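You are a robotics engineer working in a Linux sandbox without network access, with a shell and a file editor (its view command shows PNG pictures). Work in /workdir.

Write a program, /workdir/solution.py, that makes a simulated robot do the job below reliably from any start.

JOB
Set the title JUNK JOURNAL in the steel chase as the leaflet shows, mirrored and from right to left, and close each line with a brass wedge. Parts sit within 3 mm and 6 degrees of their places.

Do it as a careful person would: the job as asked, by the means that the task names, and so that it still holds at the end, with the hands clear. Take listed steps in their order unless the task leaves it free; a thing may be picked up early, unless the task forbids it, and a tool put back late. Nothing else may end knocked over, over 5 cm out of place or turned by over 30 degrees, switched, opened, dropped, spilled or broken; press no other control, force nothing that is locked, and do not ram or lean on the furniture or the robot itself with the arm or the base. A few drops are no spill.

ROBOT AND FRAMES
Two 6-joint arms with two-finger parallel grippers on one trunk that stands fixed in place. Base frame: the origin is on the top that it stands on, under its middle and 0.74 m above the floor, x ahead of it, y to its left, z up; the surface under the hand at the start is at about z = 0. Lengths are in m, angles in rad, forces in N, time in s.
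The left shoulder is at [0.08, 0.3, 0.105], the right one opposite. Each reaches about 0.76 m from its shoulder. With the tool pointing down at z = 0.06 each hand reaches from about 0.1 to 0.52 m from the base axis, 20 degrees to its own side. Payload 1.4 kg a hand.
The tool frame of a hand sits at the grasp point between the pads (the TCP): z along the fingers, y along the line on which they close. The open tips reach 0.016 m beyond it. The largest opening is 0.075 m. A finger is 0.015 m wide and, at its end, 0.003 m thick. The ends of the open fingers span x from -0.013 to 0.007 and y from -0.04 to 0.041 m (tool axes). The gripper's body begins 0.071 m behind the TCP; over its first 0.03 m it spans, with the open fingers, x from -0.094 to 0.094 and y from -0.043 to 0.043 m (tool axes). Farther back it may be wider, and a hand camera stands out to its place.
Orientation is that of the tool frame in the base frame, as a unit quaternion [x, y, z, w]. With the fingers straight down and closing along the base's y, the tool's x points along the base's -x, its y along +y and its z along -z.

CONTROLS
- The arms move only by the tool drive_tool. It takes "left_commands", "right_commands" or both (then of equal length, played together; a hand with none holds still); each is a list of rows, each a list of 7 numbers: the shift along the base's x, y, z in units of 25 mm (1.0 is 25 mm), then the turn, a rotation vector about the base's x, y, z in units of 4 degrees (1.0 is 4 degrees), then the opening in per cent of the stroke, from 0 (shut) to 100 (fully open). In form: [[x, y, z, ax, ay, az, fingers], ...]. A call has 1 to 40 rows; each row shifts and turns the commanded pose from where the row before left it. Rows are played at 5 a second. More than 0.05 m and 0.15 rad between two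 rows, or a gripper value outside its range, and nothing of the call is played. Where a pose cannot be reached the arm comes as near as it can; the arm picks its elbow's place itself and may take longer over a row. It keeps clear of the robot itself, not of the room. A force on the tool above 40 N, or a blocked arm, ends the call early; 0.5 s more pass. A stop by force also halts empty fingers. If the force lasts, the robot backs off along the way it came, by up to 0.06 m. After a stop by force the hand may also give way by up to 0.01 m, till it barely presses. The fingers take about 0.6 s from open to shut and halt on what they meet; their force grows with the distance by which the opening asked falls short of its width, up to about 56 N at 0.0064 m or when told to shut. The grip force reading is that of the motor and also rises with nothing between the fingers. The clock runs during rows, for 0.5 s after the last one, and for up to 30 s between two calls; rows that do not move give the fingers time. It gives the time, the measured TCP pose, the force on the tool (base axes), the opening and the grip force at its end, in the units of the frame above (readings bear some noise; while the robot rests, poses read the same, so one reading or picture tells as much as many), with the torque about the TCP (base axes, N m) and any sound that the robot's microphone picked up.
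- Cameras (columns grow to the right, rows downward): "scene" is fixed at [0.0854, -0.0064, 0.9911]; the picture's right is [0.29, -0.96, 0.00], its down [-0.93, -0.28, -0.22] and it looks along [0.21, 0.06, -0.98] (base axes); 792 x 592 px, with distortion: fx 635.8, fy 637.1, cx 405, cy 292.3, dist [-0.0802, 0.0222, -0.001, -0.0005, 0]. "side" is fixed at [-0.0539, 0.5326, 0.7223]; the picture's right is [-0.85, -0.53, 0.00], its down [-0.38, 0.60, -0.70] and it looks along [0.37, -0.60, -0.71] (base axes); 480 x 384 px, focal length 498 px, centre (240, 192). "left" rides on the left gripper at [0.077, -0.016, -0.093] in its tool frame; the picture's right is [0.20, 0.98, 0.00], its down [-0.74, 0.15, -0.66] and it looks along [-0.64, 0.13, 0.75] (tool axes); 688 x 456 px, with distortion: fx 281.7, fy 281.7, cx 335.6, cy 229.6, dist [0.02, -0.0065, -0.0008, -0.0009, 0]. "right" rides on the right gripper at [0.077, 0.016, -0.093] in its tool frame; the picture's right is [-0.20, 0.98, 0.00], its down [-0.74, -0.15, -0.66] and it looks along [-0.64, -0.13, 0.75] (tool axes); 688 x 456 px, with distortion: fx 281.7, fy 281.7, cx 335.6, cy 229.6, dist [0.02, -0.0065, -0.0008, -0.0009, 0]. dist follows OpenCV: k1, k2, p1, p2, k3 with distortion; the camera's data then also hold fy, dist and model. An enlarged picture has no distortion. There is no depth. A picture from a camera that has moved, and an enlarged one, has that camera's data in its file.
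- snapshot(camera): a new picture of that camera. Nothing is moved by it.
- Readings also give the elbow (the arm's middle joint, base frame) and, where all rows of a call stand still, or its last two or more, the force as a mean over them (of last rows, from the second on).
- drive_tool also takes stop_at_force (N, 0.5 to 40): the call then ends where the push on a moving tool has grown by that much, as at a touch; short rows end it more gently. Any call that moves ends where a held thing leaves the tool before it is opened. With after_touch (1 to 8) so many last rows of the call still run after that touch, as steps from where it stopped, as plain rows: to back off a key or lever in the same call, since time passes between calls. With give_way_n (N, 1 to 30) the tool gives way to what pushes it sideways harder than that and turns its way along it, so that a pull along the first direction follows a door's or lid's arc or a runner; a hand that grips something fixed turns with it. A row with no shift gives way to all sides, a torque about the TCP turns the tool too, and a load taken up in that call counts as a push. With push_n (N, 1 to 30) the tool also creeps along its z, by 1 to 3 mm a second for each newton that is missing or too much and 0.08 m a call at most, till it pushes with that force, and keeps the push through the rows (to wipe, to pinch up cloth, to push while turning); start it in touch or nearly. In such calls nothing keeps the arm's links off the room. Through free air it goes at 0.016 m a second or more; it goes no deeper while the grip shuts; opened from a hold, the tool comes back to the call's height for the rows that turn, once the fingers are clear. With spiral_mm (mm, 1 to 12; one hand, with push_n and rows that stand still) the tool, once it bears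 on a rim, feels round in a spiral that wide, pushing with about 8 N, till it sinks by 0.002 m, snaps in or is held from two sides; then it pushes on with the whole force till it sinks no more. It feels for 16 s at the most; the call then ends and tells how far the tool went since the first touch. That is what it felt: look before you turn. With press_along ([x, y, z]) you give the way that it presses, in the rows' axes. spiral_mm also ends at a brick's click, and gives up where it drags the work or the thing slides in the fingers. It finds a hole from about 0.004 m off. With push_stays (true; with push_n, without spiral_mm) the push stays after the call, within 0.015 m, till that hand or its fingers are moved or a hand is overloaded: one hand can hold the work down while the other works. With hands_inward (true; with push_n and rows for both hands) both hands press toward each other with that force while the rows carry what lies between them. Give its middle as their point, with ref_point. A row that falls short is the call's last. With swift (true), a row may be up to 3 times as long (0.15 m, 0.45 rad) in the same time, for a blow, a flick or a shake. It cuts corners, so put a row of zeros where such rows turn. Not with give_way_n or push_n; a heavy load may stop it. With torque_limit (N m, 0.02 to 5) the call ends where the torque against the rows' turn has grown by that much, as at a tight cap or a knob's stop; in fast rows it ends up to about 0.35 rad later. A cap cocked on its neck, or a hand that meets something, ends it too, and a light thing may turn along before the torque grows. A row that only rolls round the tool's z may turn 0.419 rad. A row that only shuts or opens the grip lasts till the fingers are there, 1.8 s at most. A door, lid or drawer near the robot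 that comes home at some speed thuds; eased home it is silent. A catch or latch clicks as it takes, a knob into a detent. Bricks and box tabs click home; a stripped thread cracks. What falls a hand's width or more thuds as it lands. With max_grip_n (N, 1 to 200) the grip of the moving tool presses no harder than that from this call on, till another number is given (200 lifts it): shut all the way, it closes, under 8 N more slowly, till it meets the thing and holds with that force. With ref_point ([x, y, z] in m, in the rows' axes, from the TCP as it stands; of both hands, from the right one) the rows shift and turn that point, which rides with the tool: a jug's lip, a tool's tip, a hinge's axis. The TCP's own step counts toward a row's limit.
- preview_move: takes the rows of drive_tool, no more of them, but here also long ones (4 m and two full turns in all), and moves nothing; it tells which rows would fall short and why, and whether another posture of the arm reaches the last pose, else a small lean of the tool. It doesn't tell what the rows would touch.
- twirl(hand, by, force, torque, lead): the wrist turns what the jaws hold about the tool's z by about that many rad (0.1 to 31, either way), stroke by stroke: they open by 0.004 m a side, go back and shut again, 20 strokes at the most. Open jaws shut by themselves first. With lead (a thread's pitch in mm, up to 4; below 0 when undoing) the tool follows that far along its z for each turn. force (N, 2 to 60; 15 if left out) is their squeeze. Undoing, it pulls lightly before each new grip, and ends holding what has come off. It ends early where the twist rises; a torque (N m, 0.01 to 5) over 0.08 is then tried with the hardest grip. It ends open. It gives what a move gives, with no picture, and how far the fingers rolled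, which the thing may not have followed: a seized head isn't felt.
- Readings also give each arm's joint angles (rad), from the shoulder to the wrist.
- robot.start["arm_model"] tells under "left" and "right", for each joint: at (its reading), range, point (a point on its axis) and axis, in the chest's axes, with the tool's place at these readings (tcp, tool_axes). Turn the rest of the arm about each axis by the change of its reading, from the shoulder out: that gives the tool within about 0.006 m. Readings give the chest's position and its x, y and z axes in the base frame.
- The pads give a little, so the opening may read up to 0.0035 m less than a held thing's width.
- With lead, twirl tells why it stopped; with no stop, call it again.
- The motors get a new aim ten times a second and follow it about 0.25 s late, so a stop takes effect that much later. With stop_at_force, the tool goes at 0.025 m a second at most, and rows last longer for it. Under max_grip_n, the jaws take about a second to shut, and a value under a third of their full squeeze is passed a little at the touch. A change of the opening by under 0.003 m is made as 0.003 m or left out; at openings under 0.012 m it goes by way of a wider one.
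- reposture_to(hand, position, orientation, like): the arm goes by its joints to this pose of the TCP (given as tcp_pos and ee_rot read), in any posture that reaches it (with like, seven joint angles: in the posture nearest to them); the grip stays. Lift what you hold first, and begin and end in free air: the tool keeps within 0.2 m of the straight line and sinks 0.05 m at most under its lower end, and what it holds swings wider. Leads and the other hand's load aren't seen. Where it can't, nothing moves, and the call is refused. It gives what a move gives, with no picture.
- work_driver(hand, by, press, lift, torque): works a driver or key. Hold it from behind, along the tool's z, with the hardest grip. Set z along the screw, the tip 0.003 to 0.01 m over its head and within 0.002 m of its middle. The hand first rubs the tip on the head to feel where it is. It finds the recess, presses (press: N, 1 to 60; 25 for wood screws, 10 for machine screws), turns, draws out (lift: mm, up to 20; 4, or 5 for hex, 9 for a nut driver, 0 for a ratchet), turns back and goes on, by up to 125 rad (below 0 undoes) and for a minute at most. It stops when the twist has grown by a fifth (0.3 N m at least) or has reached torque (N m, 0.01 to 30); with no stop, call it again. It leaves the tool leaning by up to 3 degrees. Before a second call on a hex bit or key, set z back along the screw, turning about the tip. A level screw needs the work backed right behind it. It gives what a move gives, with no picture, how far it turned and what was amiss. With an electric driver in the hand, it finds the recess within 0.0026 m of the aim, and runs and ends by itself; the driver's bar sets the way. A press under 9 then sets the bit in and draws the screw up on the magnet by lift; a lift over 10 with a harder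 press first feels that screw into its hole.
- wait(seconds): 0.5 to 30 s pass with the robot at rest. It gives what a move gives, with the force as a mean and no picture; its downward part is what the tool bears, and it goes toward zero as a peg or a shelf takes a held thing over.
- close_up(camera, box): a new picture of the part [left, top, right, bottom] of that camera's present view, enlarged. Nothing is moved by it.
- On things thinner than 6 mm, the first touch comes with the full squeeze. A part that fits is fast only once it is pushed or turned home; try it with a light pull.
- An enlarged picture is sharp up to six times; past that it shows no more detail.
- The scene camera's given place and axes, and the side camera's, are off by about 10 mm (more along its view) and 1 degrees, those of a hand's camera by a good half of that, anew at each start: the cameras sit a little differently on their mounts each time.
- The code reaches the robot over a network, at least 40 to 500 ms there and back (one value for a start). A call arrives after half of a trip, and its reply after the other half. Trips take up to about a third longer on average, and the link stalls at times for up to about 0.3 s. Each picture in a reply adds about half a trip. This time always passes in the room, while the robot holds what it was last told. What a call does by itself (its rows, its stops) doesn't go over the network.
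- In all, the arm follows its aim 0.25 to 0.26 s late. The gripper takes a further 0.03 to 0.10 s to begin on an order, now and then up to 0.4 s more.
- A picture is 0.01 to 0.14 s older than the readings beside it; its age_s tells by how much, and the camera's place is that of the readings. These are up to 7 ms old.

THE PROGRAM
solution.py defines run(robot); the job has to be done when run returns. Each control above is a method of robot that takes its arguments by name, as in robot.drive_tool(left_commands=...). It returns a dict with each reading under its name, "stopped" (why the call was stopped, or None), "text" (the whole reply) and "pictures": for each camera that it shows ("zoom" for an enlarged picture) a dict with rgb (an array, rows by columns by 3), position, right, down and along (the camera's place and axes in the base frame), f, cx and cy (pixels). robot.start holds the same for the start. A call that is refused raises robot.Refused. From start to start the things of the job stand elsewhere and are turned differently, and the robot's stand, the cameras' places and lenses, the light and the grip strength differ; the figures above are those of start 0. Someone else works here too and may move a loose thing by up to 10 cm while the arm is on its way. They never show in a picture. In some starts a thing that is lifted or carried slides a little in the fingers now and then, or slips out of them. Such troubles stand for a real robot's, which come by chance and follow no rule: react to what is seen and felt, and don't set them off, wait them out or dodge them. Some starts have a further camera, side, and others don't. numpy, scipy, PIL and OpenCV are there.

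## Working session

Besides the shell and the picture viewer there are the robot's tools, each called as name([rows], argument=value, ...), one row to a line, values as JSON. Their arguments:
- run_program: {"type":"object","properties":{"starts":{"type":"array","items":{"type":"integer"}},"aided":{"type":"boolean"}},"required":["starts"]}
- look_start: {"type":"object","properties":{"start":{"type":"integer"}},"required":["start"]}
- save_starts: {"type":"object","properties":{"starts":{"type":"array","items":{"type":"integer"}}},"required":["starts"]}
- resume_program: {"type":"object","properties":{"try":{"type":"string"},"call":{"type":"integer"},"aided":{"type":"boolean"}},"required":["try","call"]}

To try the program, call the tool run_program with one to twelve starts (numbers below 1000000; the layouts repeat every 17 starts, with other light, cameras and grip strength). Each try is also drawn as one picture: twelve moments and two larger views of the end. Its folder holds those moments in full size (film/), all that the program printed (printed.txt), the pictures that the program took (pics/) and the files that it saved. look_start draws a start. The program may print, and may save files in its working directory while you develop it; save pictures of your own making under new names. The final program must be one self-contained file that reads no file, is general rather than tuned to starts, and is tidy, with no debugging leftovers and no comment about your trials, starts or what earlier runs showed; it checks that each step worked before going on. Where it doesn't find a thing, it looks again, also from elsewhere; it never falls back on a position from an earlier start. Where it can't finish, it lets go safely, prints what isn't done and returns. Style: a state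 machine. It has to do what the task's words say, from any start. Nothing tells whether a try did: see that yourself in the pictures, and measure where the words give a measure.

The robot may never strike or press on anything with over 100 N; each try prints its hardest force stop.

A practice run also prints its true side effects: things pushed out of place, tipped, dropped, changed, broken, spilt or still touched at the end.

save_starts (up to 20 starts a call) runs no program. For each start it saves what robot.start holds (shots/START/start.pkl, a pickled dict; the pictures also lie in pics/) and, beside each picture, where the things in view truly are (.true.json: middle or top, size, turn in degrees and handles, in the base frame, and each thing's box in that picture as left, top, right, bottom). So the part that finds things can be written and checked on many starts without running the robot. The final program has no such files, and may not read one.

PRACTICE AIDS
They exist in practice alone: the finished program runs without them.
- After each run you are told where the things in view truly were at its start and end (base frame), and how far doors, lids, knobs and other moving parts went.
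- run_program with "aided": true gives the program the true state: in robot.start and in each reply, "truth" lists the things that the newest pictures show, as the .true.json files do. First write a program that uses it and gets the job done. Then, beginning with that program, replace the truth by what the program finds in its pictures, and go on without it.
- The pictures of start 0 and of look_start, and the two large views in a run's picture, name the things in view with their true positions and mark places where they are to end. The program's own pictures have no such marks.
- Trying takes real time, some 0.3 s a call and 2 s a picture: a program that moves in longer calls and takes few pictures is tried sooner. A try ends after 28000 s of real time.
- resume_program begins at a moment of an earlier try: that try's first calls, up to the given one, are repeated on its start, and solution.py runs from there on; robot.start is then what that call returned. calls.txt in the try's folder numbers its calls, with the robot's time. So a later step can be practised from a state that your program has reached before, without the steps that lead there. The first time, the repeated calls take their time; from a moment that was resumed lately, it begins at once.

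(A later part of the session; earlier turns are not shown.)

run_program(starts=[113,115,116,118,120,122,123,124,126,127,128,129], aided=true)

```text
start 113: the program ran to its end; ended at 2361 s after 1190 calls; force stops 0; side effects: none; picture: runs/023_start113/film.png
truly, at the start (base frame, m): type chase middle [0.387, -0.312, 0.008], turned -87.0 degrees; letter j block middle [0.246, -0.602, 0.012], turned -96.0 degrees; letter u block middle [0.362, -0.481, 0.012], turned 140.0 degrees; letter n block middle [0.42, -0.489, 0.012], turned 92.0 degrees; letter k block middle [0.5, -0.308, 0.012], turned -100.0 degrees; brass wedge middle [0.163, -0.386, 0.011], turned 180.0 degrees; letter j block middle [0.233, -0.16, 0.012], turned 94.0 degrees; letter o block middle [0.239, -0.547, 0.012], turned 125.0 degrees; letter u block middle [0.254, -0.376, 0.012], turned -177.0 degrees; letter r block middle [0.393, -0.125, 0.012], turned 149.0 degrees; letter n block middle [0.265, -0.696, 0.012], turned 15.0 degrees; letter a block middle [0.283, -0.437, 0.012], turned -35.0 degrees; letter l block middle [0.441, -0.532, 0.012], turned 18.0 degrees; brass wedge middle [0.236, -0.493, 0.011], turned 116.0 degrees; ticket rack middle [0.377, 0.23, 0.023], turned -90.0 degrees; keeper bar middle [0.48, 0.23, 0.011], turned -88.0 degrees
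truly, at the end (base frame, m): type chase middle [0.387, -0.312, 0.008], turned -87.0 degrees; letter j block middle [0.36, -0.384, 0.019], turned -87.0 degrees; letter u block middle [0.359, -0.343, 0.019], turned -88.0 degrees; letter n block middle [0.357, -0.304, 0.019], turned -88.0 degrees; letter k block middle [0.416, -0.29, 0.019], turned -87.0 degrees; brass wedge middle [0.354, -0.244, 0.018], turned -88.0 degrees; letter j block middle [0.419, -0.35, 0.019], turned -87.0 degrees; letter o block middle [0.36, -0.365, 0.019], turned 93.0 degrees; letter u block middle [0.418, -0.332, 0.019], turned -87.0 degrees; letter r block middle [0.358, -0.324, 0.019], turned -88.0 degrees; letter n block middle [0.418, -0.311, 0.019], turned 93.0 degrees; letter a block middle [0.356, -0.281, 0.019], turned -88.0 degrees; letter l block middle [0.355, -0.26, 0.019], turned -88.0 degrees; brass wedge middle [0.415, -0.273, 0.018], turned -87.0 degrees; marbled section middle [0.05, -0.824, 0.013], turned -89.0 degrees; moth section middle [0.19, -0.824, 0.013], turned -91.0 degrees
lower: the part doesn't enter the slot
inspect: a part doesn't sit in its place
grasp: W isn't where it was seen
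grasp: W isn't where it was seen
approach: W isn't where it was seen
choose: no W is in reach
choose: no W is in reach
choose: no W is in reach
Not set: W of JOURNAL
robot time 2361 cpu 603 pics 744 calls 1190

start 115: the program ran to its end; ended at 1384 s after 678 calls; force stops 0; side effects: none; picture: runs/023_start115/film.png
truly, at the start (base frame, m): type chase middle [0.389, -0.005, 0.008], turned 1.0 degrees; letter j block middle [0.337, -0.097, 0.012], turned -110.0 degrees; letter u block middle [0.257, 0.198, 0.012], turned -135.0 degrees; letter n block middle [0.29, -0.33, 0.012], turned -140.0 degrees; letter k block middle [0.337, 0.221, 0.012], turned -10.0 degrees; brass wedge middle [0.402, -0.379, 0.011], turned -115.0 degrees; letter j block middle [0.166, 0.041, 0.012], turned 155.0 degrees; letter o block middle [0.354, -0.214, 0.012], turned -158.0 degrees; letter u block middle [0.308, 0.151, 0.012], turned -87.0 degrees; letter r block middle [0.364, 0.1, 0.012], turned -124.0 degrees; letter n block middle [0.233, -0.088, 0.012], turned 155.0 degrees; letter a block middle [0.145, -0.1, 0.012], turned -132.0 degrees; letter l block middle [0.29, -0.141, 0.012], turned -15.0 degrees; brass wedge middle [0.445, -0.139, 0.011], turned -112.0 degrees; purple ticket pack middle [0.257, 0.295, 0.007], turned -87.0 degrees; green ticket pack middle [0.257, 0.369, 0.007], turned -94.0 degrees
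truly, at the end (base frame, m): type chase middle [0.389, -0.005, 0.008], turned 1.0 degrees; letter j block middle [0.427, 0.026, 0.019], turned 2.0 degrees; letter u block middle [0.42, -0.034, 0.019], turned 1.0 degrees; letter n block middle [0.381, -0.035, 0.019], turned -179.0 degrees; letter k block middle [0.367, 0.025, 0.019], turned 2.0 degrees; brass wedge middle [0.349, 0.024, 0.018], turned -178.0 degrees; letter j block middle [0.461, -0.033, 0.019], turned 1.0 degrees; letter o block middle [0.441, -0.034, 0.019], turned -179.0 degrees; letter u block middle [0.409, 0.026, 0.019], turned 2.0 degrees; letter r block middle [0.401, -0.034, 0.019], turned 1.0 degrees; letter n block middle [0.389, 0.026, 0.019], turned -178.0 degrees; letter a block middle [0.357, -0.035, 0.019], turned 1.0 degrees; letter l block middle [0.335, -0.035, 0.019], turned 1.0 degrees; brass wedge middle [0.318, -0.036, 0.018], turned -178.0 degrees; marbled section middle [0.05, -0.574, 0.013], turned -89.0 degrees; moth section middle [0.19, -0.574, 0.013], turned -91.0 degrees
inspect: a part doesn't sit in its place
inspect: a part doesn't sit in its place
inspect: a part doesn't sit in its place
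slide_home: the part doesn't go home
lower: the part doesn't enter the slot
lower: the part doesn't enter the slot
slide_home: the part doesn't go home
slide_home: the part doesn't go home
slide_home: the part doesn't go home
Both lines are set and wedged.
robot time 1384 cpu 98 pics 292 calls 678

start 116: the program ran to its end; ended at 909 s after 491 calls; force stops 0; side effects: none; picture: runs/023_start116/film.png
truly, at the start (base frame, m): type chase middle [0.38, -0.331, 0.008], turned -87.0 degrees; letter j block middle [0.239, -0.5, 0.012], turned 6.0 degrees; letter u block middle [0.488, -0.342, 0.012], turned -178.0 degrees; letter n block middle [0.346, -0.557, 0.012], turned 82.0 degrees; letter k block middle [0.215, -0.158, 0.012], turned -174.0 degrees; brass wedge middle [0.277, -0.54, 0.011], turned -29.0 degrees; letter j block middle [0.496, -0.237, 0.012], turned 137.0 degrees; letter o block middle [0.46, -0.126, 0.012], turned -3.0 degrees; letter u block middle [0.106, -0.12, 0.012], turned -124.0 degrees; letter r block middle [0.245, -0.232, 0.012], turned 81.0 degrees; letter n block middle [0.155, -0.481, 0.012], turned -80.0 degrees; letter a block middle [0.262, -0.356, 0.012], turned 68.0 degrees; letter l block middle [0.196, -0.057, 0.012], turned -157.0 degrees; brass wedge middle [0.22, -0.439, 0.011], turned -179.0 degrees; ticket rack middle [0.377, 0.23, 0.023], turned -90.0 degrees; keeper bar middle [0.48, 0.23, 0.011], turned -88.0 degrees
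truly, at the end (base frame, m): type chase middle [0.38, -0.331, 0.008], turned -87.0 degrees; letter j block middle [0.354, -0.403, 0.019], turned -87.0 degrees; letter u block middle [0.352, -0.361, 0.019], turned -87.0 degrees; letter n block middle [0.41, -0.329, 0.019], turned -87.0 degrees; letter k block middle [0.409, -0.308, 0.019], turned -87.0 degrees; brass wedge middle [0.346, -0.261, 0.018], turned 93.0 degrees; letter j block middle [0.412, -0.368, 0.019], turned -87.0 degrees; letter o block middle [0.353, -0.383, 0.019], turned -87.0 degrees; letter u block middle [0.411, -0.35, 0.019], turned -87.0 degrees; letter r block middle [0.351, -0.341, 0.019], turned -87.0 degrees; letter n block middle [0.349, -0.321, 0.019], turned 93.0 degrees; letter a block middle [0.348, -0.298, 0.019], turned -87.0 degrees; letter l block middle [0.347, -0.277, 0.019], turned -87.0 degrees; brass wedge middle [0.407, -0.29, 0.018], turned -87.0 degrees; orange ticket pack middle [0.257, 0.341, 0.007], turned -83.0 degrees; marbled section middle [0.05, -0.824, 0.013], turned -89.0 degrees
inspect: a part doesn't sit in its place
carry: stopped in row 18 (right hand): the held thing left the tool; the commanded pose is now the measured one
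lower: the part doesn't enter the slot
Both lines are set and wedged.
robot time 909 cpu 85 pics 220 calls 491

start 118: the program ran to its end; ended at 1026 s after 523 calls; force stops 0; side effects: none; picture: runs/023_start118/film.png
truly, at the start (base frame, m): type chase middle [0.394, -0.02, 0.008], turned -96.0 degrees; letter j block middle [0.389, -0.263, 0.012], turned 162.0 degrees; letter u block middle [0.233, 0.096, 0.012], turned -98.0 degrees; letter n block middle [0.35, -0.229, 0.012], turned 1.0 degrees; letter k block middle [0.247, 0.003, 0.012], turned 161.0 degrees; brass wedge middle [0.291, -0.138, 0.011], turned 36.0 degrees; letter j block middle [0.347, 0.148, 0.012], turned -47.0 degrees; letter o block middle [0.266, -0.073, 0.012], turned -161.0 degrees; letter u block middle [0.49, 0.206, 0.012], turned 60.0 degrees; letter r block middle [0.355, 0.284, 0.012], turned 17.0 degrees; letter n block middle [0.307, -0.291, 0.012], turned -158.0 degrees; letter a block middle [0.504, -0.069, 0.012], turned 52.0 degrees; letter l block middle [0.222, 0.055, 0.012], turned -77.0 degrees; brass wedge middle [0.247, -0.205, 0.011], turned 12.0 degrees; purple ticket pack middle [0.257, 0.345, 0.007], turned -87.0 degrees; green ticket pack middle [0.257, 0.419, 0.007], turned -94.0 degrees
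truly, at the end (base frame, m): type chase middle [0.394, -0.02, 0.008], turned -96.0 degrees; letter j block middle [0.419, -0.062, 0.019], turned -96.0 degrees; letter u block middle [0.421, -0.044, 0.019], turned -96.0 degrees; letter n block middle [0.365, -0.006, 0.019], turned 84.0 degrees; letter k block middle [0.426, -0.003, 0.019], turned -96.0 degrees; brass wedge middle [0.428, 0.015, 0.018], turned 84.0 degrees; letter j block middle [0.356, -0.087, 0.019], turned -96.0 degrees; letter o block middle [0.358, -0.068, 0.019], turned -96.0 degrees; letter u block middle [0.36, -0.046, 0.019], turned -96.0 degrees; letter r block middle [0.363, -0.027, 0.019], turned -96.0 degrees; letter n block middle [0.423, -0.024, 0.019], turned -96.0 degrees; letter a block middle [0.367, 0.017, 0.019], turned -96.0 degrees; letter l block middle [0.37, 0.039, 0.019], turned -97.0 degrees; brass wedge middle [0.372, 0.055, 0.018], turned 83.0 degrees; marbled section middle [0.05, -0.524, 0.013], turned -89.0 degrees; music section middle [0.05, -0.612, 0.013], turned -89.0 degrees
inspect: a part doesn't sit in its place
Both lines are set and wedged.
robot time 1026 cpu 75 pics 225 calls 523

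start 120: the program ran to its end; ended at 2395 s after 1422 calls; force stops 0; side effects: none; picture: runs/023_start120/film.png
truly, at the start (base frame, m): type chase middle [0.401, 0.037, 0.008], turned 172.0 degrees; letter j block middle [0.183, 0.096, 0.012], turned -50.0 degrees; letter u block middle [0.22, 0.244, 0.012], turned 68.0 degrees; letter n block middle [0.19, -0.157, 0.012], turned -13.0 degrees; letter k block middle [0.437, 0.269, 0.012], turned 79.0 degrees; brass wedge middle [0.376, -0.217, 0.011], turned 25.0 degrees; letter j block middle [0.294, 0.174, 0.012], turned -176.0 degrees; letter o block middle [0.308, -0.159, 0.012], turned 127.0 degrees; letter u block middle [0.429, 0.176, 0.012], turned 74.0 degrees; letter r block middle [0.297, 0.267, 0.012], turned 66.0 degrees; letter n block middle [0.476, 0.166, 0.012], turned -163.0 degrees; letter a block middle [0.399, -0.147, 0.012], turned -18.0 degrees; letter l block middle [0.187, 0.012, 0.012], turned 114.0 degrees; brass wedge middle [0.286, -0.269, 0.011], turned 64.0 degrees; purple ticket pack middle [0.257, 0.395, 0.007], turned -87.0 degrees; green ticket pack middle [0.257, 0.469, 0.007], turned -94.0 degrees
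truly, at the end (base frame, m): type chase middle [0.401, 0.037, 0.008], turned 172.0 degrees; letter j block middle [0.335, 0.077, 0.019], turned 172.0 degrees; letter u block middle [0.376, 0.071, 0.019], turned 172.0 degrees; letter n block middle [0.397, 0.007, 0.019], turned -8.0 degrees; letter k block middle [0.418, 0.004, 0.019], turned 172.0 degrees; brass wedge middle [0.435, 0.002, 0.018], turned -8.0 degrees; letter j block middle [0.359, 0.013, 0.019], turned 172.0 degrees; letter o block middle [0.355, 0.074, 0.019], turned 172.0 degrees; letter u block middle [0.376, 0.01, 0.019], turned 172.0 degrees; letter r block middle [0.395, 0.069, 0.019], turned 172.0 degrees; letter n block middle [0.415, 0.066, 0.019], turned 172.0 degrees; letter a block middle [0.438, 0.062, 0.019], turned 172.0 degrees; letter l block middle [0.46, 0.06, 0.019], turned 171.0 degrees; brass wedge middle [0.476, 0.057, 0.018], turned -8.0 degrees; music section middle [0.05, -0.562, 0.013], turned -89.0 degrees; page rest middle [0.12, -0.562, 0.006], turned -90.0 degrees
inspect: a part doesn't sit in its place
slide_home: the part doesn't go home
line_up: the part doesn't come in line with the slot
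line_up: the part doesn't come in line with the slot
inspect: a part doesn't sit in its place
grasp: the fingers don't come down beside A
grasp: the fingers don't come down beside A
grasp: the fingers don't come down beside A
grasp: the fingers don't come down beside A
grasp: the fingers don't come down beside A
grasp: the fingers don't come down beside A
inspect: a part doesn't sit in its place
inspect: a part doesn't sit in its place
Both lines are set and wedged.
robot time 2395 cpu 437 pics 884 calls 1422

start 122: the program ran to its end; ended at 1060 s after 543 calls; force stops 0; side effects: none; picture: runs/023_start122/film.png
truly, at the start (base frame, m): type chase middle [0.353, -0.095, 0.008], turned -91.0 degrees; letter j block middle [0.34, 0.071, 0.012], turned 49.0 degrees; letter u block middle [0.368, -0.25, 0.012], turned 128.0 degrees; letter n block middle [0.39, -0.305, 0.012], turned 42.0 degrees; letter k block middle [0.477, -0.084, 0.012], turned 111.0 degrees; brass wedge middle [0.266, -0.387, 0.011], turned 153.0 degrees; letter j block middle [0.556, 0.072, 0.012], turned 72.0 degrees; letter o block middle [0.475, -0.333, 0.012], turned 75.0 degrees; letter u block middle [0.295, 0.146, 0.012], turned -121.0 degrees; letter r block middle [0.177, -0.065, 0.012], turned -33.0 degrees; letter n block middle [0.476, -0.269, 0.012], turned -178.0 degrees; letter a block middle [0.488, -0.13, 0.012], turned -14.0 degrees; letter l block middle [0.178, -0.117, 0.012], turned 89.0 degrees; brass wedge middle [0.238, -0.164, 0.011], turned -53.0 degrees; ticket rack middle [0.377, 0.43, 0.023], turned -90.0 degrees; purple ticket pack middle [0.257, 0.245, 0.007], turned -87.0 degrees
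truly, at the end (base frame, m): type chase middle [0.353, -0.095, 0.008], turned -91.0 degrees; letter j block middle [0.383, -0.135, 0.019], turned -92.0 degrees; letter u block middle [0.383, -0.117, 0.019], turned -92.0 degrees; letter n block middle [0.383, -0.096, 0.019], turned 88.0 degrees; letter k block middle [0.384, -0.075, 0.019], turned -92.0 degrees; brass wedge middle [0.325, -0.024, 0.018], turned -92.0 degrees; letter j block middle [0.322, -0.164, 0.019], turned -92.0 degrees; letter o block middle [0.322, -0.145, 0.019], turned 88.0 degrees; letter u block middle [0.323, -0.123, 0.019], turned -92.0 degrees; letter r block middle [0.323, -0.104, 0.019], turned -92.0 degrees; letter n block middle [0.324, -0.084, 0.019], turned -91.0 degrees; letter a block middle [0.324, -0.061, 0.019], turned -91.0 degrees; letter l block middle [0.324, -0.04, 0.019], turned -91.0 degrees; brass wedge middle [0.384, -0.056, 0.018], turned -91.0 degrees; marbled section middle [0.05, -0.624, 0.013], turned -89.0 degrees; moth section middle [0.19, -0.624, 0.013], turned -91.0 degrees
carry: stopped in row 5 (left hand): the held thing left the tool; the commanded pose is now the measured one
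grasp: J isn't where it was seen
Both lines are set and wedged.
robot time 1060 cpu 83 pics 231 calls 543

start 123: the program ran to its end; ended at 780 s after 437 calls; force stops 0; side effects: none; picture: runs/023_start123/film.png
truly, at the start (base frame, m): type chase middle [0.39, -0.335, 0.008], turned -99.0 degrees; letter j block middle [0.249, -0.427, 0.012], turned 143.0 degrees; letter u block middle [0.239, -0.165, 0.012], turned -177.0 degrees; letter n block middle [0.156, -0.481, 0.012], turned -109.0 degrees; letter k block middle [0.218, -0.474, 0.012], turned -54.0 degrees; brass wedge middle [0.402, -0.568, 0.011], turned -148.0 degrees; letter j block middle [0.098, -0.142, 0.012], turned 95.0 degrees; letter o block middle [0.24, -0.38, 0.012], turned 45.0 degrees; letter u block middle [0.442, -0.085, 0.012], turned -111.0 degrees; letter r block middle [0.495, -0.208, 0.012], turned -8.0 degrees; letter n block middle [0.455, -0.505, 0.012], turned -39.0 degrees; letter a block middle [0.274, -0.577, 0.012], turned -99.0 degrees; letter l block middle [0.319, -0.191, 0.012], turned -115.0 degrees; brass wedge middle [0.382, -0.477, 0.011], turned -104.0 degrees; ticket rack middle [0.377, 0.23, 0.023], turned -90.0 degrees; keeper bar middle [0.48, 0.23, 0.011], turned -88.0 degrees
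truly, at the end (base frame, m): type chase middle [0.39, -0.335, 0.008], turned -99.0 degrees; letter j block middle [0.413, -0.378, 0.019], turned -99.0 degrees; letter u block middle [0.416, -0.361, 0.019], turned -99.0 degrees; letter n block middle [0.419, -0.34, 0.019], turned 81.0 degrees; letter k block middle [0.423, -0.319, 0.019], turned -99.0 degrees; brass wedge middle [0.372, -0.26, 0.018], turned 81.0 degrees; letter j block middle [0.349, -0.4, 0.019], turned -99.0 degrees; letter o block middle [0.352, -0.381, 0.019], turned 81.0 degrees; letter u block middle [0.356, -0.359, 0.019], turned -99.0 degrees; letter r block middle [0.358, -0.341, 0.019], turned -99.0 degrees; letter n block middle [0.361, -0.321, 0.019], turned -99.0 degrees; letter a block middle [0.365, -0.298, 0.019], turned -99.0 degrees; letter l block middle [0.369, -0.276, 0.019], turned -97.0 degrees; brass wedge middle [0.426, -0.301, 0.018], turned -99.0 degrees; orange ticket pack middle [0.257, 0.341, 0.007], turned -83.0 degrees; marbled section middle [0.05, -0.824, 0.013], turned -89.0 degrees
lower: the part doesn't enter the slot
inspect: a part doesn't sit in its place
Both lines are set and wedged.
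robot time 780 cpu 65 pics 190 calls 437

start 124: the program ran to its end; ended at 1303 s after 627 calls; force stops 0; side effects: none; picture: runs/023_start124/film.png
truly, at the start (base frame, m): type chase middle [0.368, -0.001, 0.008], turned -88.0 degrees; letter j block middle [0.104, -0.047, 0.012], turned 118.0 degrees; letter u block middle [0.316, 0.158, 0.012], turned -113.0 degrees; letter n block middle [0.484, -0.028, 0.012], turned -96.0 degrees; letter k block middle [0.276, 0.217, 0.012], turned -41.0 degrees; brass wedge middle [0.252, -0.173, 0.011], turned 99.0 degrees; letter j block middle [0.256, 0.036, 0.012], turned -44.0 degrees; letter o block middle [0.502, 0.092, 0.012], turned -102.0 degrees; letter u block middle [0.443, 0.242, 0.012], turned -61.0 degrees; letter r block middle [0.268, 0.115, 0.012], turned 71.0 degrees; letter n block middle [0.412, -0.201, 0.012], turned -48.0 degrees; letter a block middle [0.502, -0.122, 0.012], turned 73.0 degrees; letter l block middle [0.251, -0.072, 0.012], turned 0.0 degrees; brass wedge middle [0.35, -0.174, 0.011], turned 45.0 degrees; purple ticket pack middle [0.257, 0.395, 0.007], turned -87.0 degrees; green ticket pack middle [0.257, 0.469, 0.007], turned -94.0 degrees
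truly, at the end (base frame, m): type chase middle [0.368, -0.001, 0.008], turned -88.0 degrees; letter j block middle [0.34, -0.073, 0.019], turned -88.0 degrees; letter u block middle [0.398, -0.021, 0.019], turned -88.0 degrees; letter n block middle [0.337, 0.007, 0.019], turned 92.0 degrees; letter k block middle [0.397, 0.022, 0.019], turned -89.0 degrees; brass wedge middle [0.396, 0.04, 0.018], turned 92.0 degrees; letter j block middle [0.399, -0.038, 0.019], turned -88.0 degrees; letter o block middle [0.339, -0.053, 0.019], turned 92.0 degrees; letter u block middle [0.339, -0.032, 0.019], turned -88.0 degrees; letter r block middle [0.338, -0.013, 0.019], turned -88.0 degrees; letter n block middle [0.397, 0.0, 0.019], turned 92.0 degrees; letter a block middle [0.336, 0.031, 0.019], turned -88.0 degrees; letter l block middle [0.336, 0.051, 0.019], turned -88.0 degrees; brass wedge middle [0.336, 0.068, 0.018], turned 91.0 degrees; music section middle [0.05, -0.562, 0.013], turned -89.0 degrees; page rest middle [0.12, -0.562, 0.006], turned -90.0 degrees
carry: stopped in row 5 (left hand): the held thing left the tool; the commanded pose is now the measured one
lower: the part doesn't enter the slot
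lower: the part doesn't enter the slot
grasp: N isn't where it was seen
line_up: the part has shifted in the fingers
inspect: a part doesn't sit in its place
slide_home: the part doesn't go home
Both lines are set and wedged.
robot time 1303 cpu 88 pics 263 calls 627

start 126: the program ran to its end; ended at 886 s after 410 calls; force stops 0; side effects: none; picture: runs/023_start126/film.png
truly, at the start (base frame, m): type chase middle [0.378, -0.246, 0.008], turned -89.0 degrees; letter j block middle [0.358, -0.45, 0.012], turned 164.0 degrees; letter u block middle [0.309, -0.028, 0.012], turned 159.0 degrees; letter n block middle [0.257, -0.239, 0.012], turned -143.0 degrees; letter k block middle [0.506, -0.125, 0.012], turned -65.0 degrees; brass wedge middle [0.249, -0.539, 0.011], turned 101.0 degrees; letter j block middle [0.494, -0.252, 0.012], turned -46.0 degrees; letter o block middle [0.484, -0.196, 0.012], turned 67.0 degrees; letter u block middle [0.278, -0.163, 0.012], turned 28.0 degrees; letter r block middle [0.374, 0.014, 0.012], turned -105.0 degrees; letter n block middle [0.303, -0.398, 0.012], turned -77.0 degrees; letter a block middle [0.145, -0.375, 0.012], turned -107.0 degrees; letter l block middle [0.474, 0.005, 0.012], turned -160.0 degrees; brass wedge middle [0.24, -0.401, 0.011], turned 2.0 degrees; ticket rack middle [0.377, 0.33, 0.023], turned -90.0 degrees; keeper bar middle [0.48, 0.33, 0.011], turned -88.0 degrees
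truly, at the end (base frame, m): type chase middle [0.378, -0.246, 0.008], turned -89.0 degrees; letter j block middle [0.408, -0.285, 0.019], turned -89.0 degrees; letter u block middle [0.408, -0.267, 0.019], turned -89.0 degrees; letter n block middle [0.407, -0.246, 0.019], turned -89.0 degrees; letter k block middle [0.407, -0.225, 0.019], turned -89.0 degrees; brass wedge middle [0.346, -0.175, 0.018], turned -89.0 degrees; letter j block middle [0.349, -0.317, 0.019], turned -89.0 degrees; letter o block middle [0.348, -0.298, 0.019], turned 91.0 degrees; letter u block middle [0.348, -0.276, 0.019], turned -89.0 degrees; letter r block middle [0.348, -0.257, 0.019], turned -89.0 degrees; letter n block middle [0.347, -0.237, 0.019], turned 91.0 degrees; letter a block middle [0.347, -0.214, 0.019], turned -89.0 degrees; letter l block middle [0.346, -0.191, 0.019], turned -89.0 degrees; brass wedge middle [0.407, -0.207, 0.018], turned 91.0 degrees; marbled section middle [0.05, -0.724, 0.013], turned -89.0 degrees; orange ticket pack middle [0.257, 0.441, 0.007], turned -83.0 degrees
lower: the part doesn't enter the slot
inspect: a part doesn't sit in its place
Both lines are set and wedged.
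robot time 886 cpu 50 pics 167 calls 410

start 127: the program ran to its end; ended at 946 s after 506 calls; force stops 0; side effects: none; picture: runs/023_start127/film.png
truly, at the start (base frame, m): type chase middle [0.332, -0.027, 0.008], turned -89.0 degrees; letter j block middle [0.342, -0.201, 0.012], turned 11.0 degrees; letter u block middle [0.394, 0.233, 0.012], turned 81.0 degrees; letter n block middle [0.408, -0.198, 0.012], turned -74.0 degrees; letter k block middle [0.194, 0.147, 0.012], turned -113.0 degrees; brass wedge middle [0.098, -0.022, 0.011], turned -179.0 degrees; letter j block middle [0.429, 0.018, 0.012], turned -18.0 degrees; letter o block middle [0.427, -0.266, 0.012], turned -15.0 degrees; letter u block middle [0.229, -0.113, 0.012], turned -17.0 degrees; letter r block middle [0.433, 0.116, 0.012], turned -10.0 degrees; letter n block middle [0.302, 0.133, 0.012], turned -36.0 degrees; letter a block middle [0.159, -0.122, 0.012], turned 102.0 degrees; letter l block middle [0.194, 0.09, 0.012], turned 5.0 degrees; brass wedge middle [0.227, -0.2, 0.011], turned -166.0 degrees; purple ticket pack middle [0.207, 0.395, 0.007], turned -87.0 degrees; green ticket pack middle [0.207, 0.469, 0.007], turned -94.0 degrees
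truly, at the end (base frame, m): type chase middle [0.332, -0.027, 0.008], turned -89.0 degrees; letter j block middle [0.304, -0.099, 0.019], turned -89.0 degrees; letter u block middle [0.303, -0.057, 0.019], turned -89.0 degrees; letter n block middle [0.362, -0.027, 0.019], turned -88.0 degrees; letter k block middle [0.362, -0.006, 0.019], turned -88.0 degrees; brass wedge middle [0.3, 0.042, 0.018], turned -89.0 degrees; letter j block middle [0.364, -0.066, 0.019], turned -88.0 degrees; letter o block middle [0.303, -0.079, 0.019], turned 91.0 degrees; letter u block middle [0.363, -0.048, 0.019], turned -88.0 degrees; letter r block middle [0.303, -0.038, 0.019], turned -89.0 degrees; letter n block middle [0.302, -0.018, 0.019], turned -89.0 degrees; letter a block middle [0.302, 0.006, 0.019], turned -89.0 degrees; letter l block middle [0.301, 0.027, 0.019], turned -89.0 degrees; brass wedge middle [0.362, 0.012, 0.018], turned -89.0 degrees; music section middle [0.0, -0.562, 0.013], turned -89.0 degrees; page rest middle [0.07, -0.562, 0.006], turned -90.0 degrees
inspect: a part doesn't sit in its place
lower: the part doesn't enter the slot
approach: W isn't where it was seen
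Both lines are set and wedged.
robot time 946 cpu 74 pics 221 calls 506

start 128: the program ran to its end; ended at 1672 s after 861 calls; force stops 0; side effects: none; picture: runs/023_start128/film.png
truly, at the start (base frame, m): type chase middle [0.381, -0.413, 0.008], turned -88.0 degrees; letter j block middle [0.292, -0.636, 0.012], turned 50.0 degrees; letter u block middle [0.363, -0.565, 0.012], turned -89.0 degrees; letter n block middle [0.488, -0.582, 0.012], turned -55.0 degrees; letter k block middle [0.317, -0.234, 0.012], turned 16.0 degrees; brass wedge middle [0.212, -0.634, 0.011], turned -47.0 degrees; letter j block middle [0.278, -0.152, 0.012], turned -15.0 degrees; letter o block middle [0.3, -0.707, 0.012], turned -101.0 degrees; letter u block middle [0.494, -0.414, 0.012], turned -123.0 degrees; letter r block middle [0.501, -0.299, 0.012], turned 167.0 degrees; letter n block middle [0.205, -0.522, 0.012], turned -108.0 degrees; letter a block middle [0.256, -0.403, 0.012], turned -64.0 degrees; letter l block middle [0.467, -0.184, 0.012], turned -16.0 degrees; brass wedge middle [0.156, -0.585, 0.011], turned 59.0 degrees; orange ticket pack middle [0.257, 0.241, 0.007], turned -83.0 degrees; ticket rack middle [0.377, 0.13, 0.023], turned -90.0 degrees
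truly, at the end (base frame, m): type chase middle [0.381, -0.413, 0.008], turned -88.0 degrees; letter j block middle [0.412, -0.451, 0.019], turned -88.0 degrees; letter u block middle [0.412, -0.433, 0.019], turned -88.0 degrees; letter n block middle [0.35, -0.404, 0.019], turned -88.0 degrees; letter k block middle [0.41, -0.391, 0.019], turned -88.0 degrees; brass wedge middle [0.41, -0.374, 0.018], turned 92.0 degrees; letter j block middle [0.353, -0.485, 0.019], turned -88.0 degrees; letter o block middle [0.353, -0.465, 0.019], turned -88.0 degrees; letter u block middle [0.352, -0.444, 0.019], turned -88.0 degrees; letter r block middle [0.351, -0.425, 0.019], turned -88.0 degrees; letter n block middle [0.411, -0.413, 0.019], turned 92.0 degrees; letter a block middle [0.35, -0.381, 0.019], turned -88.0 degrees; letter l block middle [0.349, -0.36, 0.019], turned -88.0 degrees; brass wedge middle [0.348, -0.344, 0.018], turned -88.0 degrees; marbled section middle [0.05, -0.924, 0.013], turned -89.0 degrees; moth section middle [0.19, -0.924, 0.013], turned -91.0 degrees
choose: no N is in reach
choose: no N is in reach
Both lines are set and wedged.
robot time 1672 cpu 404 pics 521 calls 861

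start 129: the program ran to its end; ended at 1194 s after 524 calls; force stops 0; side effects: none; picture: runs/023_start129/film.png
truly, at the start (base frame, m): type chase middle [0.366, 0.0, 0.008], turned -88.0 degrees; letter j block middle [0.172, -0.135, 0.012], turned -11.0 degrees; letter u block middle [0.467, 0.201, 0.012], turned 121.0 degrees; letter n block middle [0.491, -0.007, 0.012], turned -179.0 degrees; letter k block middle [0.501, -0.232, 0.012], turned 98.0 degrees; brass wedge middle [0.307, -0.171, 0.011], turned 7.0 degrees; letter j block middle [0.218, 0.086, 0.012], turned 87.0 degrees; letter o block middle [0.22, -0.101, 0.012], turned -168.0 degrees; letter u block middle [0.213, -0.041, 0.012], turned 74.0 degrees; letter r block middle [0.132, 0.165, 0.012], turned -77.0 degrees; letter n block middle [0.249, 0.034, 0.012], turned 92.0 degrees; letter a block middle [0.352, -0.177, 0.012], turned 111.0 degrees; letter l block middle [0.397, 0.235, 0.012], turned 143.0 degrees; brass wedge middle [0.399, -0.156, 0.011], turned 98.0 degrees; purple ticket pack middle [0.257, 0.345, 0.007], turned -87.0 degrees; green ticket pack middle [0.257, 0.419, 0.007], turned -94.0 degrees
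truly, at the end (base frame, m): type chase middle [0.366, 0.0, 0.008], turned -88.0 degrees; letter j block middle [0.398, -0.038, 0.019], turned -88.0 degrees; letter u block middle [0.337, -0.031, 0.019], turned -87.0 degrees; letter n block middle [0.335, 0.009, 0.019], turned 92.0 degrees; letter k block middle [0.395, 0.022, 0.019], turned -88.0 degrees; brass wedge middle [0.332, 0.068, 0.018], turned 93.0 degrees; letter j block middle [0.339, -0.072, 0.019], turned -88.0 degrees; letter o block middle [0.338, -0.053, 0.019], turned -87.0 degrees; letter u block middle [0.396, -0.02, 0.019], turned -88.0 degrees; letter r block middle [0.337, -0.012, 0.019], turned -87.0 degrees; letter n block middle [0.396, 0.0, 0.019], turned 92.0 degrees; letter a block middle [0.334, 0.032, 0.019], turned -88.0 degrees; letter l block middle [0.334, 0.053, 0.019], turned -88.0 degrees; brass wedge middle [0.394, 0.039, 0.018], turned 92.0 degrees; marbled section middle [0.05, -0.524, 0.013], turned -89.0 degrees; music section middle [0.05, -0.612, 0.013], turned -89.0 degrees
line_up: the part doesn't come in line with the slot
inspect: a part doesn't sit in its place
Both lines are set and wedged.
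robot time 1194 cpu 77 pics 215 calls 524
```

```bash
cd /workdir && ls runs/023_start113 | head -20; python xerr.py 023; for s in 113 115 116 118 120 122 123 124 126 127 128 129; do echo "=== $s"; grep -E "PRINT|INSPECTED" runs/023_start$s/log.txt | cut -c1-330; done
```

```text
calls.txt
film
film.png
log.txt
ov
pics
printed.txt
solution.py
('cam+x', 30) 34 mean [-1.6  0.2 -0.6  0.7  0.8] sd [1.  0.5 0.5 0.7 0.6] xrange -3.2 0.4
('cam+x', 40) 167 mean [-0.4  0.   0.3 -0.1  0.1] sd [1.4 0.5 0.8 0.9 0.9] xrange -3.7 5.0
('cam+x', 50) 217 mean [-0.3 -0.   0.1 -0.2  0.1] sd [1.2 0.5 0.8 0.6 1. ] xrange -3.6 2.2
('cam+x', 60) 5 mean [-0.1 -0.3  0.6 -0.4 -0.9] sd [0.2 0.3 0.3 0.  0. ] xrange -0.3 0.2
('cam+x', 70) 4 mean [-1.2 -1.5 -1.8  0.6 -0.1] sd [0.6 0.2 0.2 0.  0. ] xrange -2.2 -0.6
('cam-x', 20) 15 mean [ 1.5  0.2 -0.3  0.6  0.8] sd [1.2 0.4 0.4 1.9 0.8] xrange -0.9 4.1
('cam-x', 30) 93 mean [ 1.4 -0.3 -0.6 -0.7  0. ] sd [1.1 0.5 0.5 0.7 0.9] xrange -1.7 4.1
('cam-x', 40) 131 mean [ 0.5  0.  -0.1 -0.2 -0. ] sd [0.8 0.5 0.5 0.9 0.8] xrange -1.4 2.4
('cam-x', 50) 39 mean [-0.2 -0.1  0.6  0.   0.3] sd [0.9 0.5 0.5 0.8 0.6] xrange -1.4 2.6
('cam-x', 60) 10 mean [-0.1  0.3  0.6 -0.5  1.5] sd [0.4 0.3 0.2 0.3 0.4] xrange -0.8 0.6
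=== 113
 281.7 PRINT lower: the part doesn't enter the slot
 718.9 PRINT inspect: a part doesn't sit in its place
 735.6 PRINT grasp: W isn't where it was seen
1035.2 PRINT grasp: W isn't where it was seen
1459.9 PRINT approach: W isn't where it was seen
1759.5 PRINT choose: no W is in reach
2051.6 PRINT choose: no W is in reach
2348.9 PRINT choose: no W is in reach
2361.1 PRINT Not set: W of JOURNAL
=== 115
 270.9 PRINT inspect: a part doesn't sit in its place
 434.4 INSPECTED J[-0.4 -0.3  0.9] U[-0.2 -0.2  0.9] N[ 0.  -0.1  0.9] K[ 0.3 -0.1  1. ] W[-0.1 -0.5  0.9] J[-1.1  0.4 -0.1]
 578.1 INSPECTED J[-0.3 -0.3  0.9] U[-0.1 -0.2  0.9] N[ 0.1 -0.1  0.9] K[ 0.3 -0.1  1. ] W[-0.1 -0.5  0.9] J[-0.4  0.2  0.9] O[-0.7  0.1  0.9] U[-2.   0.1 -0. ]
 677.8 PRINT inspect: a part doesn't sit in its place
 769.3 INSPECTED J[-0.3 -0.3  0.8] U[-0.1 -0.2  0.9] N[ 0.1 -0.1  0.9] K[ 0.3 -0.1  0.9] W[-0.  -0.5  1. ] J[-0.4  0.5  0.9] O[-0.2  0.1 -1. ] U[-0.   0.4  0.2] R[0.2 0.3 0.3] N[-1.5 -0.2  0.6]
 881.8 PRINT inspect: a part doesn't sit in its place
1019.7 PRINT slide_home: the part doesn't go home
1039.9 PRINT lower: the part doesn't enter the slot
1056.0 PRINT lower: the part doesn't enter the slot
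1096.3 INSPECTED J[-0.2 -0.4  0.9] U[-0.1 -0.3  0.8] N[ 0.1 -0.2  0.8] K[ 0.3 -0.2  0.9] W[-0.1 -0.5  1.2] J[ 0.4 -0.1 -0.4] O[ 0.7 -0.1 -1.1] U[ 0.9  0.2 -0.3] R[ 1.3  0.1 -0. ] N[ 1.4 -0.4 -0.2] A[ 0.7 -0.4  0.2] L[-0.5  0.2  0.3]
1168.0 PRINT slide_home: the part doesn't go home
1206.3 PRINT slide_home: the part doesn't go home
1244.0 PRINT slide_home: the part doesn't go home
1296.3 INSPECTED J[-0.2 -0.3  0.8] U[-0.1 -0.2  0.8] N[ 0.1 -0.1  0.8] K[ 0.3 -0.1  0.9] W[-0.  -0.5  0.9] J[ 0.3  0.4 -0.1] O[ 0.7  0.2 -0.4] U[ 0.9  0.4 -0.2] R[ 1.3  0.3 -0.1] N[ 1.4 -0.1 -0.1] A[ 0.7 -0.2  0.2] L[-0.5  0.3  0.5]
1374.9 INSPECTED J[-0.3 -0.4  0.8] U[-0.1 -0.3  0.8] N[ 0.1 -0.2  0.8] K[ 0.3 -0.2  0.9] W[-0.1 -0.5  1.6] J[ 0.2 -0.1 -0.4] O[ 0.6 -0.1 -1.2] U[ 0.8  0.2 -0.2] R[ 1.2  0.1 -0. ] N[ 1.3 -0.4 -0.1] A[ 0.6 -0.5  0.1] L[-0.2  0.1  0.4] W[-0.6 -0.7  0.5]
1384.1 PRINT Both lines are set and wedged.
=== 116
 429.7 PRINT inspect: a part doesn't sit in its place
 539.9 PRINT carry: stopped in row 18 (right hand): the held thing left the tool; the commanded pose is now the measured one
 565.6 INSPECTED J[-0.2 -0.5 -0.8] U[ 0.2 -0.4 -0.7] N[ 0.4 -0.2 -0.5] K[ 0.7 -0.2 -0.4] W[ 0.2 -0.5 -1. ] J[ 0.3 -0.  -0. ] O[ 0.5 -0.   0.5] U[0.1 0.2 0.2]
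 675.7 PRINT lower: the part doesn't enter the slot
 902.6 INSPECTED J[-0.2 -0.5 -1. ] U[ 0.2 -0.4 -0.8] N[ 0.4 -0.2 -0.6] K[ 0.7 -0.2 -0.4] W[ 0.2 -0.6 -1. ] J[ 0.3 -0.1  1. ] O[ 0.5 -0.   0.4] U[0.1 0.2 0.2] R[-0.4  0.2  0.1] N[-0.6 -0.1  0. ] A[-0.4 -0.2 -0.1] L[-0.3  0.1 -0.1] W[ 0.3 -0.4 -0.3]
 909.4 PRINT Both lines are set and wedged.
=== 118
 321.0 INSPECTED J[ 0.8 -0.2 -0.1] U[ 1.  -0.6  0. ] N[ 1.3 -0.4 -0.2] K[ 1.5 -0.3 -0. ] W[ 1.8 -0.3 -0.4]
 607.5 INSPECTED J[ 0.7 -0.2 -0.2] U[ 0.9 -0.6 -0.2] N[ 1.1 -0.4 -0.1] K[ 1.4 -0.3  0. ] W[ 1.8 -0.3  0. ] J[-0.5  0.2  0. ] O[-0.5 -0.6 -0.4] U[-1.2 -0.5  0.3] R[-1.8  0.   0.2]
 861.6 PRINT inspect: a part doesn't sit in its place
1017.5 INSPECTED J[ 0.8 -0.4 -0.2] U[ 1.  -0.8 -0.2] N[ 1.3 -0.5 -0.2] K[ 1.6 -0.4 -0.1] W[ 1.9 -0.4 -0.1] J[ 0.9  0.1 -0.2] O[ 1.2 -0.5  0.1] U[ 1.5 -0.4  0.1] R[ 1.8 -0.2 -0.1] N[ 1.1 -0.3 -0. ] A[ 1.3 -0.2 -0.2] L[ 0.3 -0.2 -0.6] W[ 0.4 -0.4  1. ]
1026.3 PRINT Both lines are set and wedged.
=== 120
 389.1 INSPECTED J[ 0.8 -0.3 -0.3] U[ 1.  -0.1 -0.4] N[ 1.2 -0.2 -0.1] K[1.4 0.  0.1] W[ 1.3 -0.1  0.8]
 953.0 PRINT inspect: a part doesn't sit in its place
 995.1 PRINT slide_home: the part doesn't go home
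1007.2 PRINT line_up: the part doesn't come in line with the slot
1018.4 PRINT line_up: the part doesn't come in line with the slot
1061.2 PRINT inspect: a part doesn't sit in its place
1366.4 PRINT grasp: the fingers don't come down beside A
1525.3 PRINT grasp: the fingers don't come down beside A
1585.0 PRINT grasp: the fingers don't come down beside A
1643.9 PRINT grasp: the fingers don't come down beside A
1700.5 PRINT grasp: the fingers don't come down beside A
1852.3 PRINT grasp: the fingers don't come down beside A
2204.8 PRINT inspect: a part doesn't sit in its place
2299.4 PRINT inspect: a part doesn't sit in its place
2385.6 INSPECTED J[ 0.8 -0.4 -0.3] U[ 1.  -0.2 -0.3] N[ 1.2 -0.3 -0.2] K[1.5 0.  0.2] W[ 1.3 -0.1  0.6] J[ 1.  -0.2 -0.3] O[ 1.   0.3 -0.2] U[ 1.3 -0.1 -0.6] R[ 1.5 -0.3 -0.2] N[ 1.6 -0.1 -0.6] A[ 1.9  0.2 -0.4] L[ 1.1 -0.3 -1. ] W[ 1.7  0.2 -1. ]
2395.2 PRINT Both lines are set and wedged.
=== 122
 108.4 PRINT carry: stopped in row 5 (left hand): the held thing left the tool; the commanded pose is now the measured one
 109.8 INSPECTED 
 155.5 PRINT grasp: J isn't where it was seen
1053.7 INSPECTED J[ 0.7 -0.  -0.4] U[ 0.9 -0.1 -0.5] N[ 1.1 -0.4 -0.6] K[ 1.3 -0.1 -0.4] W[ 0.7 -0.2  0.6] J[ 0.1  0.2 -0.3] O[ 0.2 -0.2 -0.1] U[ 0.5  0.2 -0.3] R[ 0.8 -0.2 -0. ] N[ 1.   0.1 -0.3] A[ 1.3  0.1 -0.2] L[ 1.3 -0.3 -0.4] W[ 1.4 -0.4 -0.3]
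1060.4 PRINT Both lines are set and wedged.
=== 123
 647.7 PRINT lower: the part doesn't enter the slot
 702.5 PRINT inspect: a part doesn't sit in its place
 774.2 INSPECTED J[ 0.4  0.  -0.1] U[ 0.6 -0.2 -0.4] N[ 1.  -0.6 -0.1] K[ 1.2 -0.   0. ] W[1.4 0.2 0.4] J[ 0.3  0.3 -0.1] O[ 0.8  0.3 -0. ] U[ 1.1  0.4 -0.3] R[ 1.3 -0.3  0.3] N[ 1.7 -0.3 -0.1] A[ 1.9 -0.3  0. ] L[0.6 0.  2.1] W[0.1 0.4 0.3]
 780.4 PRINT Both lines are set and wedged.
=== 124
 160.6 PRINT carry: stopped in row 5 (left hand): the held thing left the tool; the commanded pose is now the measured one
 193.1 INSPECTED J[-0.8 -0.2 -0. ]
 318.4 PRINT lower: the part doesn't enter the slot
 338.8 PRINT lower: the part doesn't enter the slot
 791.6 PRINT grasp: N isn't where it was seen
1072.2 INSPECTED J[-0.5 -0.5  0.4] U[-0.2 -0.8  0.3] N[-0.  -0.9  0.1] K[ 0.  -0.3 -0.6] W[ 0.  -0.9 -0.6] J[ 0.5 -0.5  0.4] O[ 0.5 -0.3 -0.2] U[-0.1 -0.  -0.8] R[ 0.2 -0.  -0.5] N[ 0.2 -0.2 -0.3] A[ 0.1 -0.6  0.1] L[-1.6 -0.6  0.3]
1108.2 PRINT line_up: the part has shifted in the fingers
1160.0 PRINT inspect: a part doesn't sit in its place
1207.1 PRINT slide_home: the part doesn't go home
1293.5 INSPECTED J[-0.3 -0.5  0.2] U[-0.1 -0.8  0.1] N[ 0.1 -0.9  0.1] K[ 0.1 -0.3 -0.5] W[-0.  -0.9 -0.4] J[ 0.9 -0.6  0.5] O[ 1.1 -0.3 -0.6] U[ 1.3 -0.  -0. ] R[ 1.6 -0.   0. ] N[ 1.8 -0.2  0.2] A[ 1.9 -0.5  0.1] L[ 2.1 -0.5 -0. ] W[ 1.7  0.1 -1.3]
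1302.8 PRINT Both lines are set and wedged.
=== 126
 523.4 PRINT lower: the part doesn't enter the slot
 754.2 PRINT inspect: a part doesn't sit in its place
 878.0 INSPECTED J[ 0.5 -0.7 -0.1] U[ 0.7 -0.5 -0.9] N[ 0.9 -0.5 -0.1] K[ 1.1 -0.4  0.1] W[ 1.  -0.5 -0.3] J[ 0.5 -0.2  0.5] O[ 0.6 -0.3  0.4] U[ 0.9 -0.  -0.2] R[ 1.2 -0.3  0.2] N[ 1.4 -0.4 -0. ] A[ 1.6 -0.4 -0. ] L[-0.3 -0.4  0.2] W[-0.6 -0.3  0.2]
 885.5 PRINT Both lines are set and wedged.
=== 127
 210.4 PRINT inspect: a part doesn't sit in its place
 455.4 INSPECTED J[ 0.8 -0.1 -0.6] U[ 0.9 -0.1 -0.2] N[ 1.1 -0.3  0.2] K[ 1.3 -0.4  0.3] W[ 1.3 -0.1 -0.5]
 538.5 PRINT lower: the part doesn't enter the slot
 856.6 PRINT approach: W isn't where it was seen
 936.3 INSPECTED J[ 0.7 -0.3 -0.3] U[ 0.8 -0.3 -0.1] N[ 1.  -0.5  0.1] K[ 1.1 -0.7  0.1] W[ 1.2 -0.2  0.2] J[ 0.4 -0.7 -0.2] O[ 0.6 -0.7 -0.4] U[ 0.6 -0.7 -1. ] R[ 0.9 -0.3 -0.2] N[ 1.2 -0.2 -0.5] A[ 0.4 -0.4 -0.1] L[ 0.6 -0.4 -0.2] W[ 0.5 -0.7  0.1]
 946.3 PRINT Both lines are set and wedged.
=== 128
 966.7 PRINT choose: no N is in reach
1401.1 PRINT choose: no N is in reach
1512.6 INSPECTED J[ 0.5 -0.6 -0.2] U[ 0.7 -0.5 -0.8] N[ 0.9 -0.2 -0.1] K[ 1.1 -0.5  0.1] W[ 1.6 -0.3  0.1] J[ 0.7 -0.5  0.2] O[ 0.8 -0.3 -0.1] U[ 0.9 -0.3  0.2] R[ 1.1 -0.3  0. ] N[-1.  -0.2  0.2]
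1666.1 INSPECTED J[ 0.4 -0.7 -0.3] U[ 0.7 -0.6 -0.8] N[ 0.9 -0.3 -0.1] K[ 1.1 -0.6  0.1] W[ 1.6 -0.4  0.2] J[ 0.3 -0.5  0. ] O[ 0.7 -0.3 -0.1] U[ 0.9 -0.3 -0.2] R[ 1.2 -0.3 -0. ] N[ 0.8 -0.4 -0.1] A[ 1.1 -0.4  0.1] L[ 1.4 -0.5 -0.1] W[ 1.  -0.5 -0.9]
1672.4 PRINT Both lines are set and wedged.
=== 129
 836.1 PRINT line_up: the part doesn't come in line with the slot
 901.3 PRINT inspect: a part doesn't sit in its place
1183.6 INSPECTED J[ 0.5 -0.5 -0.1] U[ 0.8 -0.9 -0. ] N[ 1.1 -0.3 -0. ] K[ 1.3 -0.8  0.1] W[ 1.4 -0.2 -0.1] J[ 0.7 -0.1 -0.1] O[ 1.  -0.5 -0.3] U[1.2 0.  0. ] R[ 0.7 -0.   0.8] N[ 0.6 -0.3 -0.2] A[ 0.9 -0.1 -0.2] L[ 1.  -0.1 -0.6] W[ 1.3 -0.8  0.8]
1193.6 PRINT Both lines are set and wedged.
```

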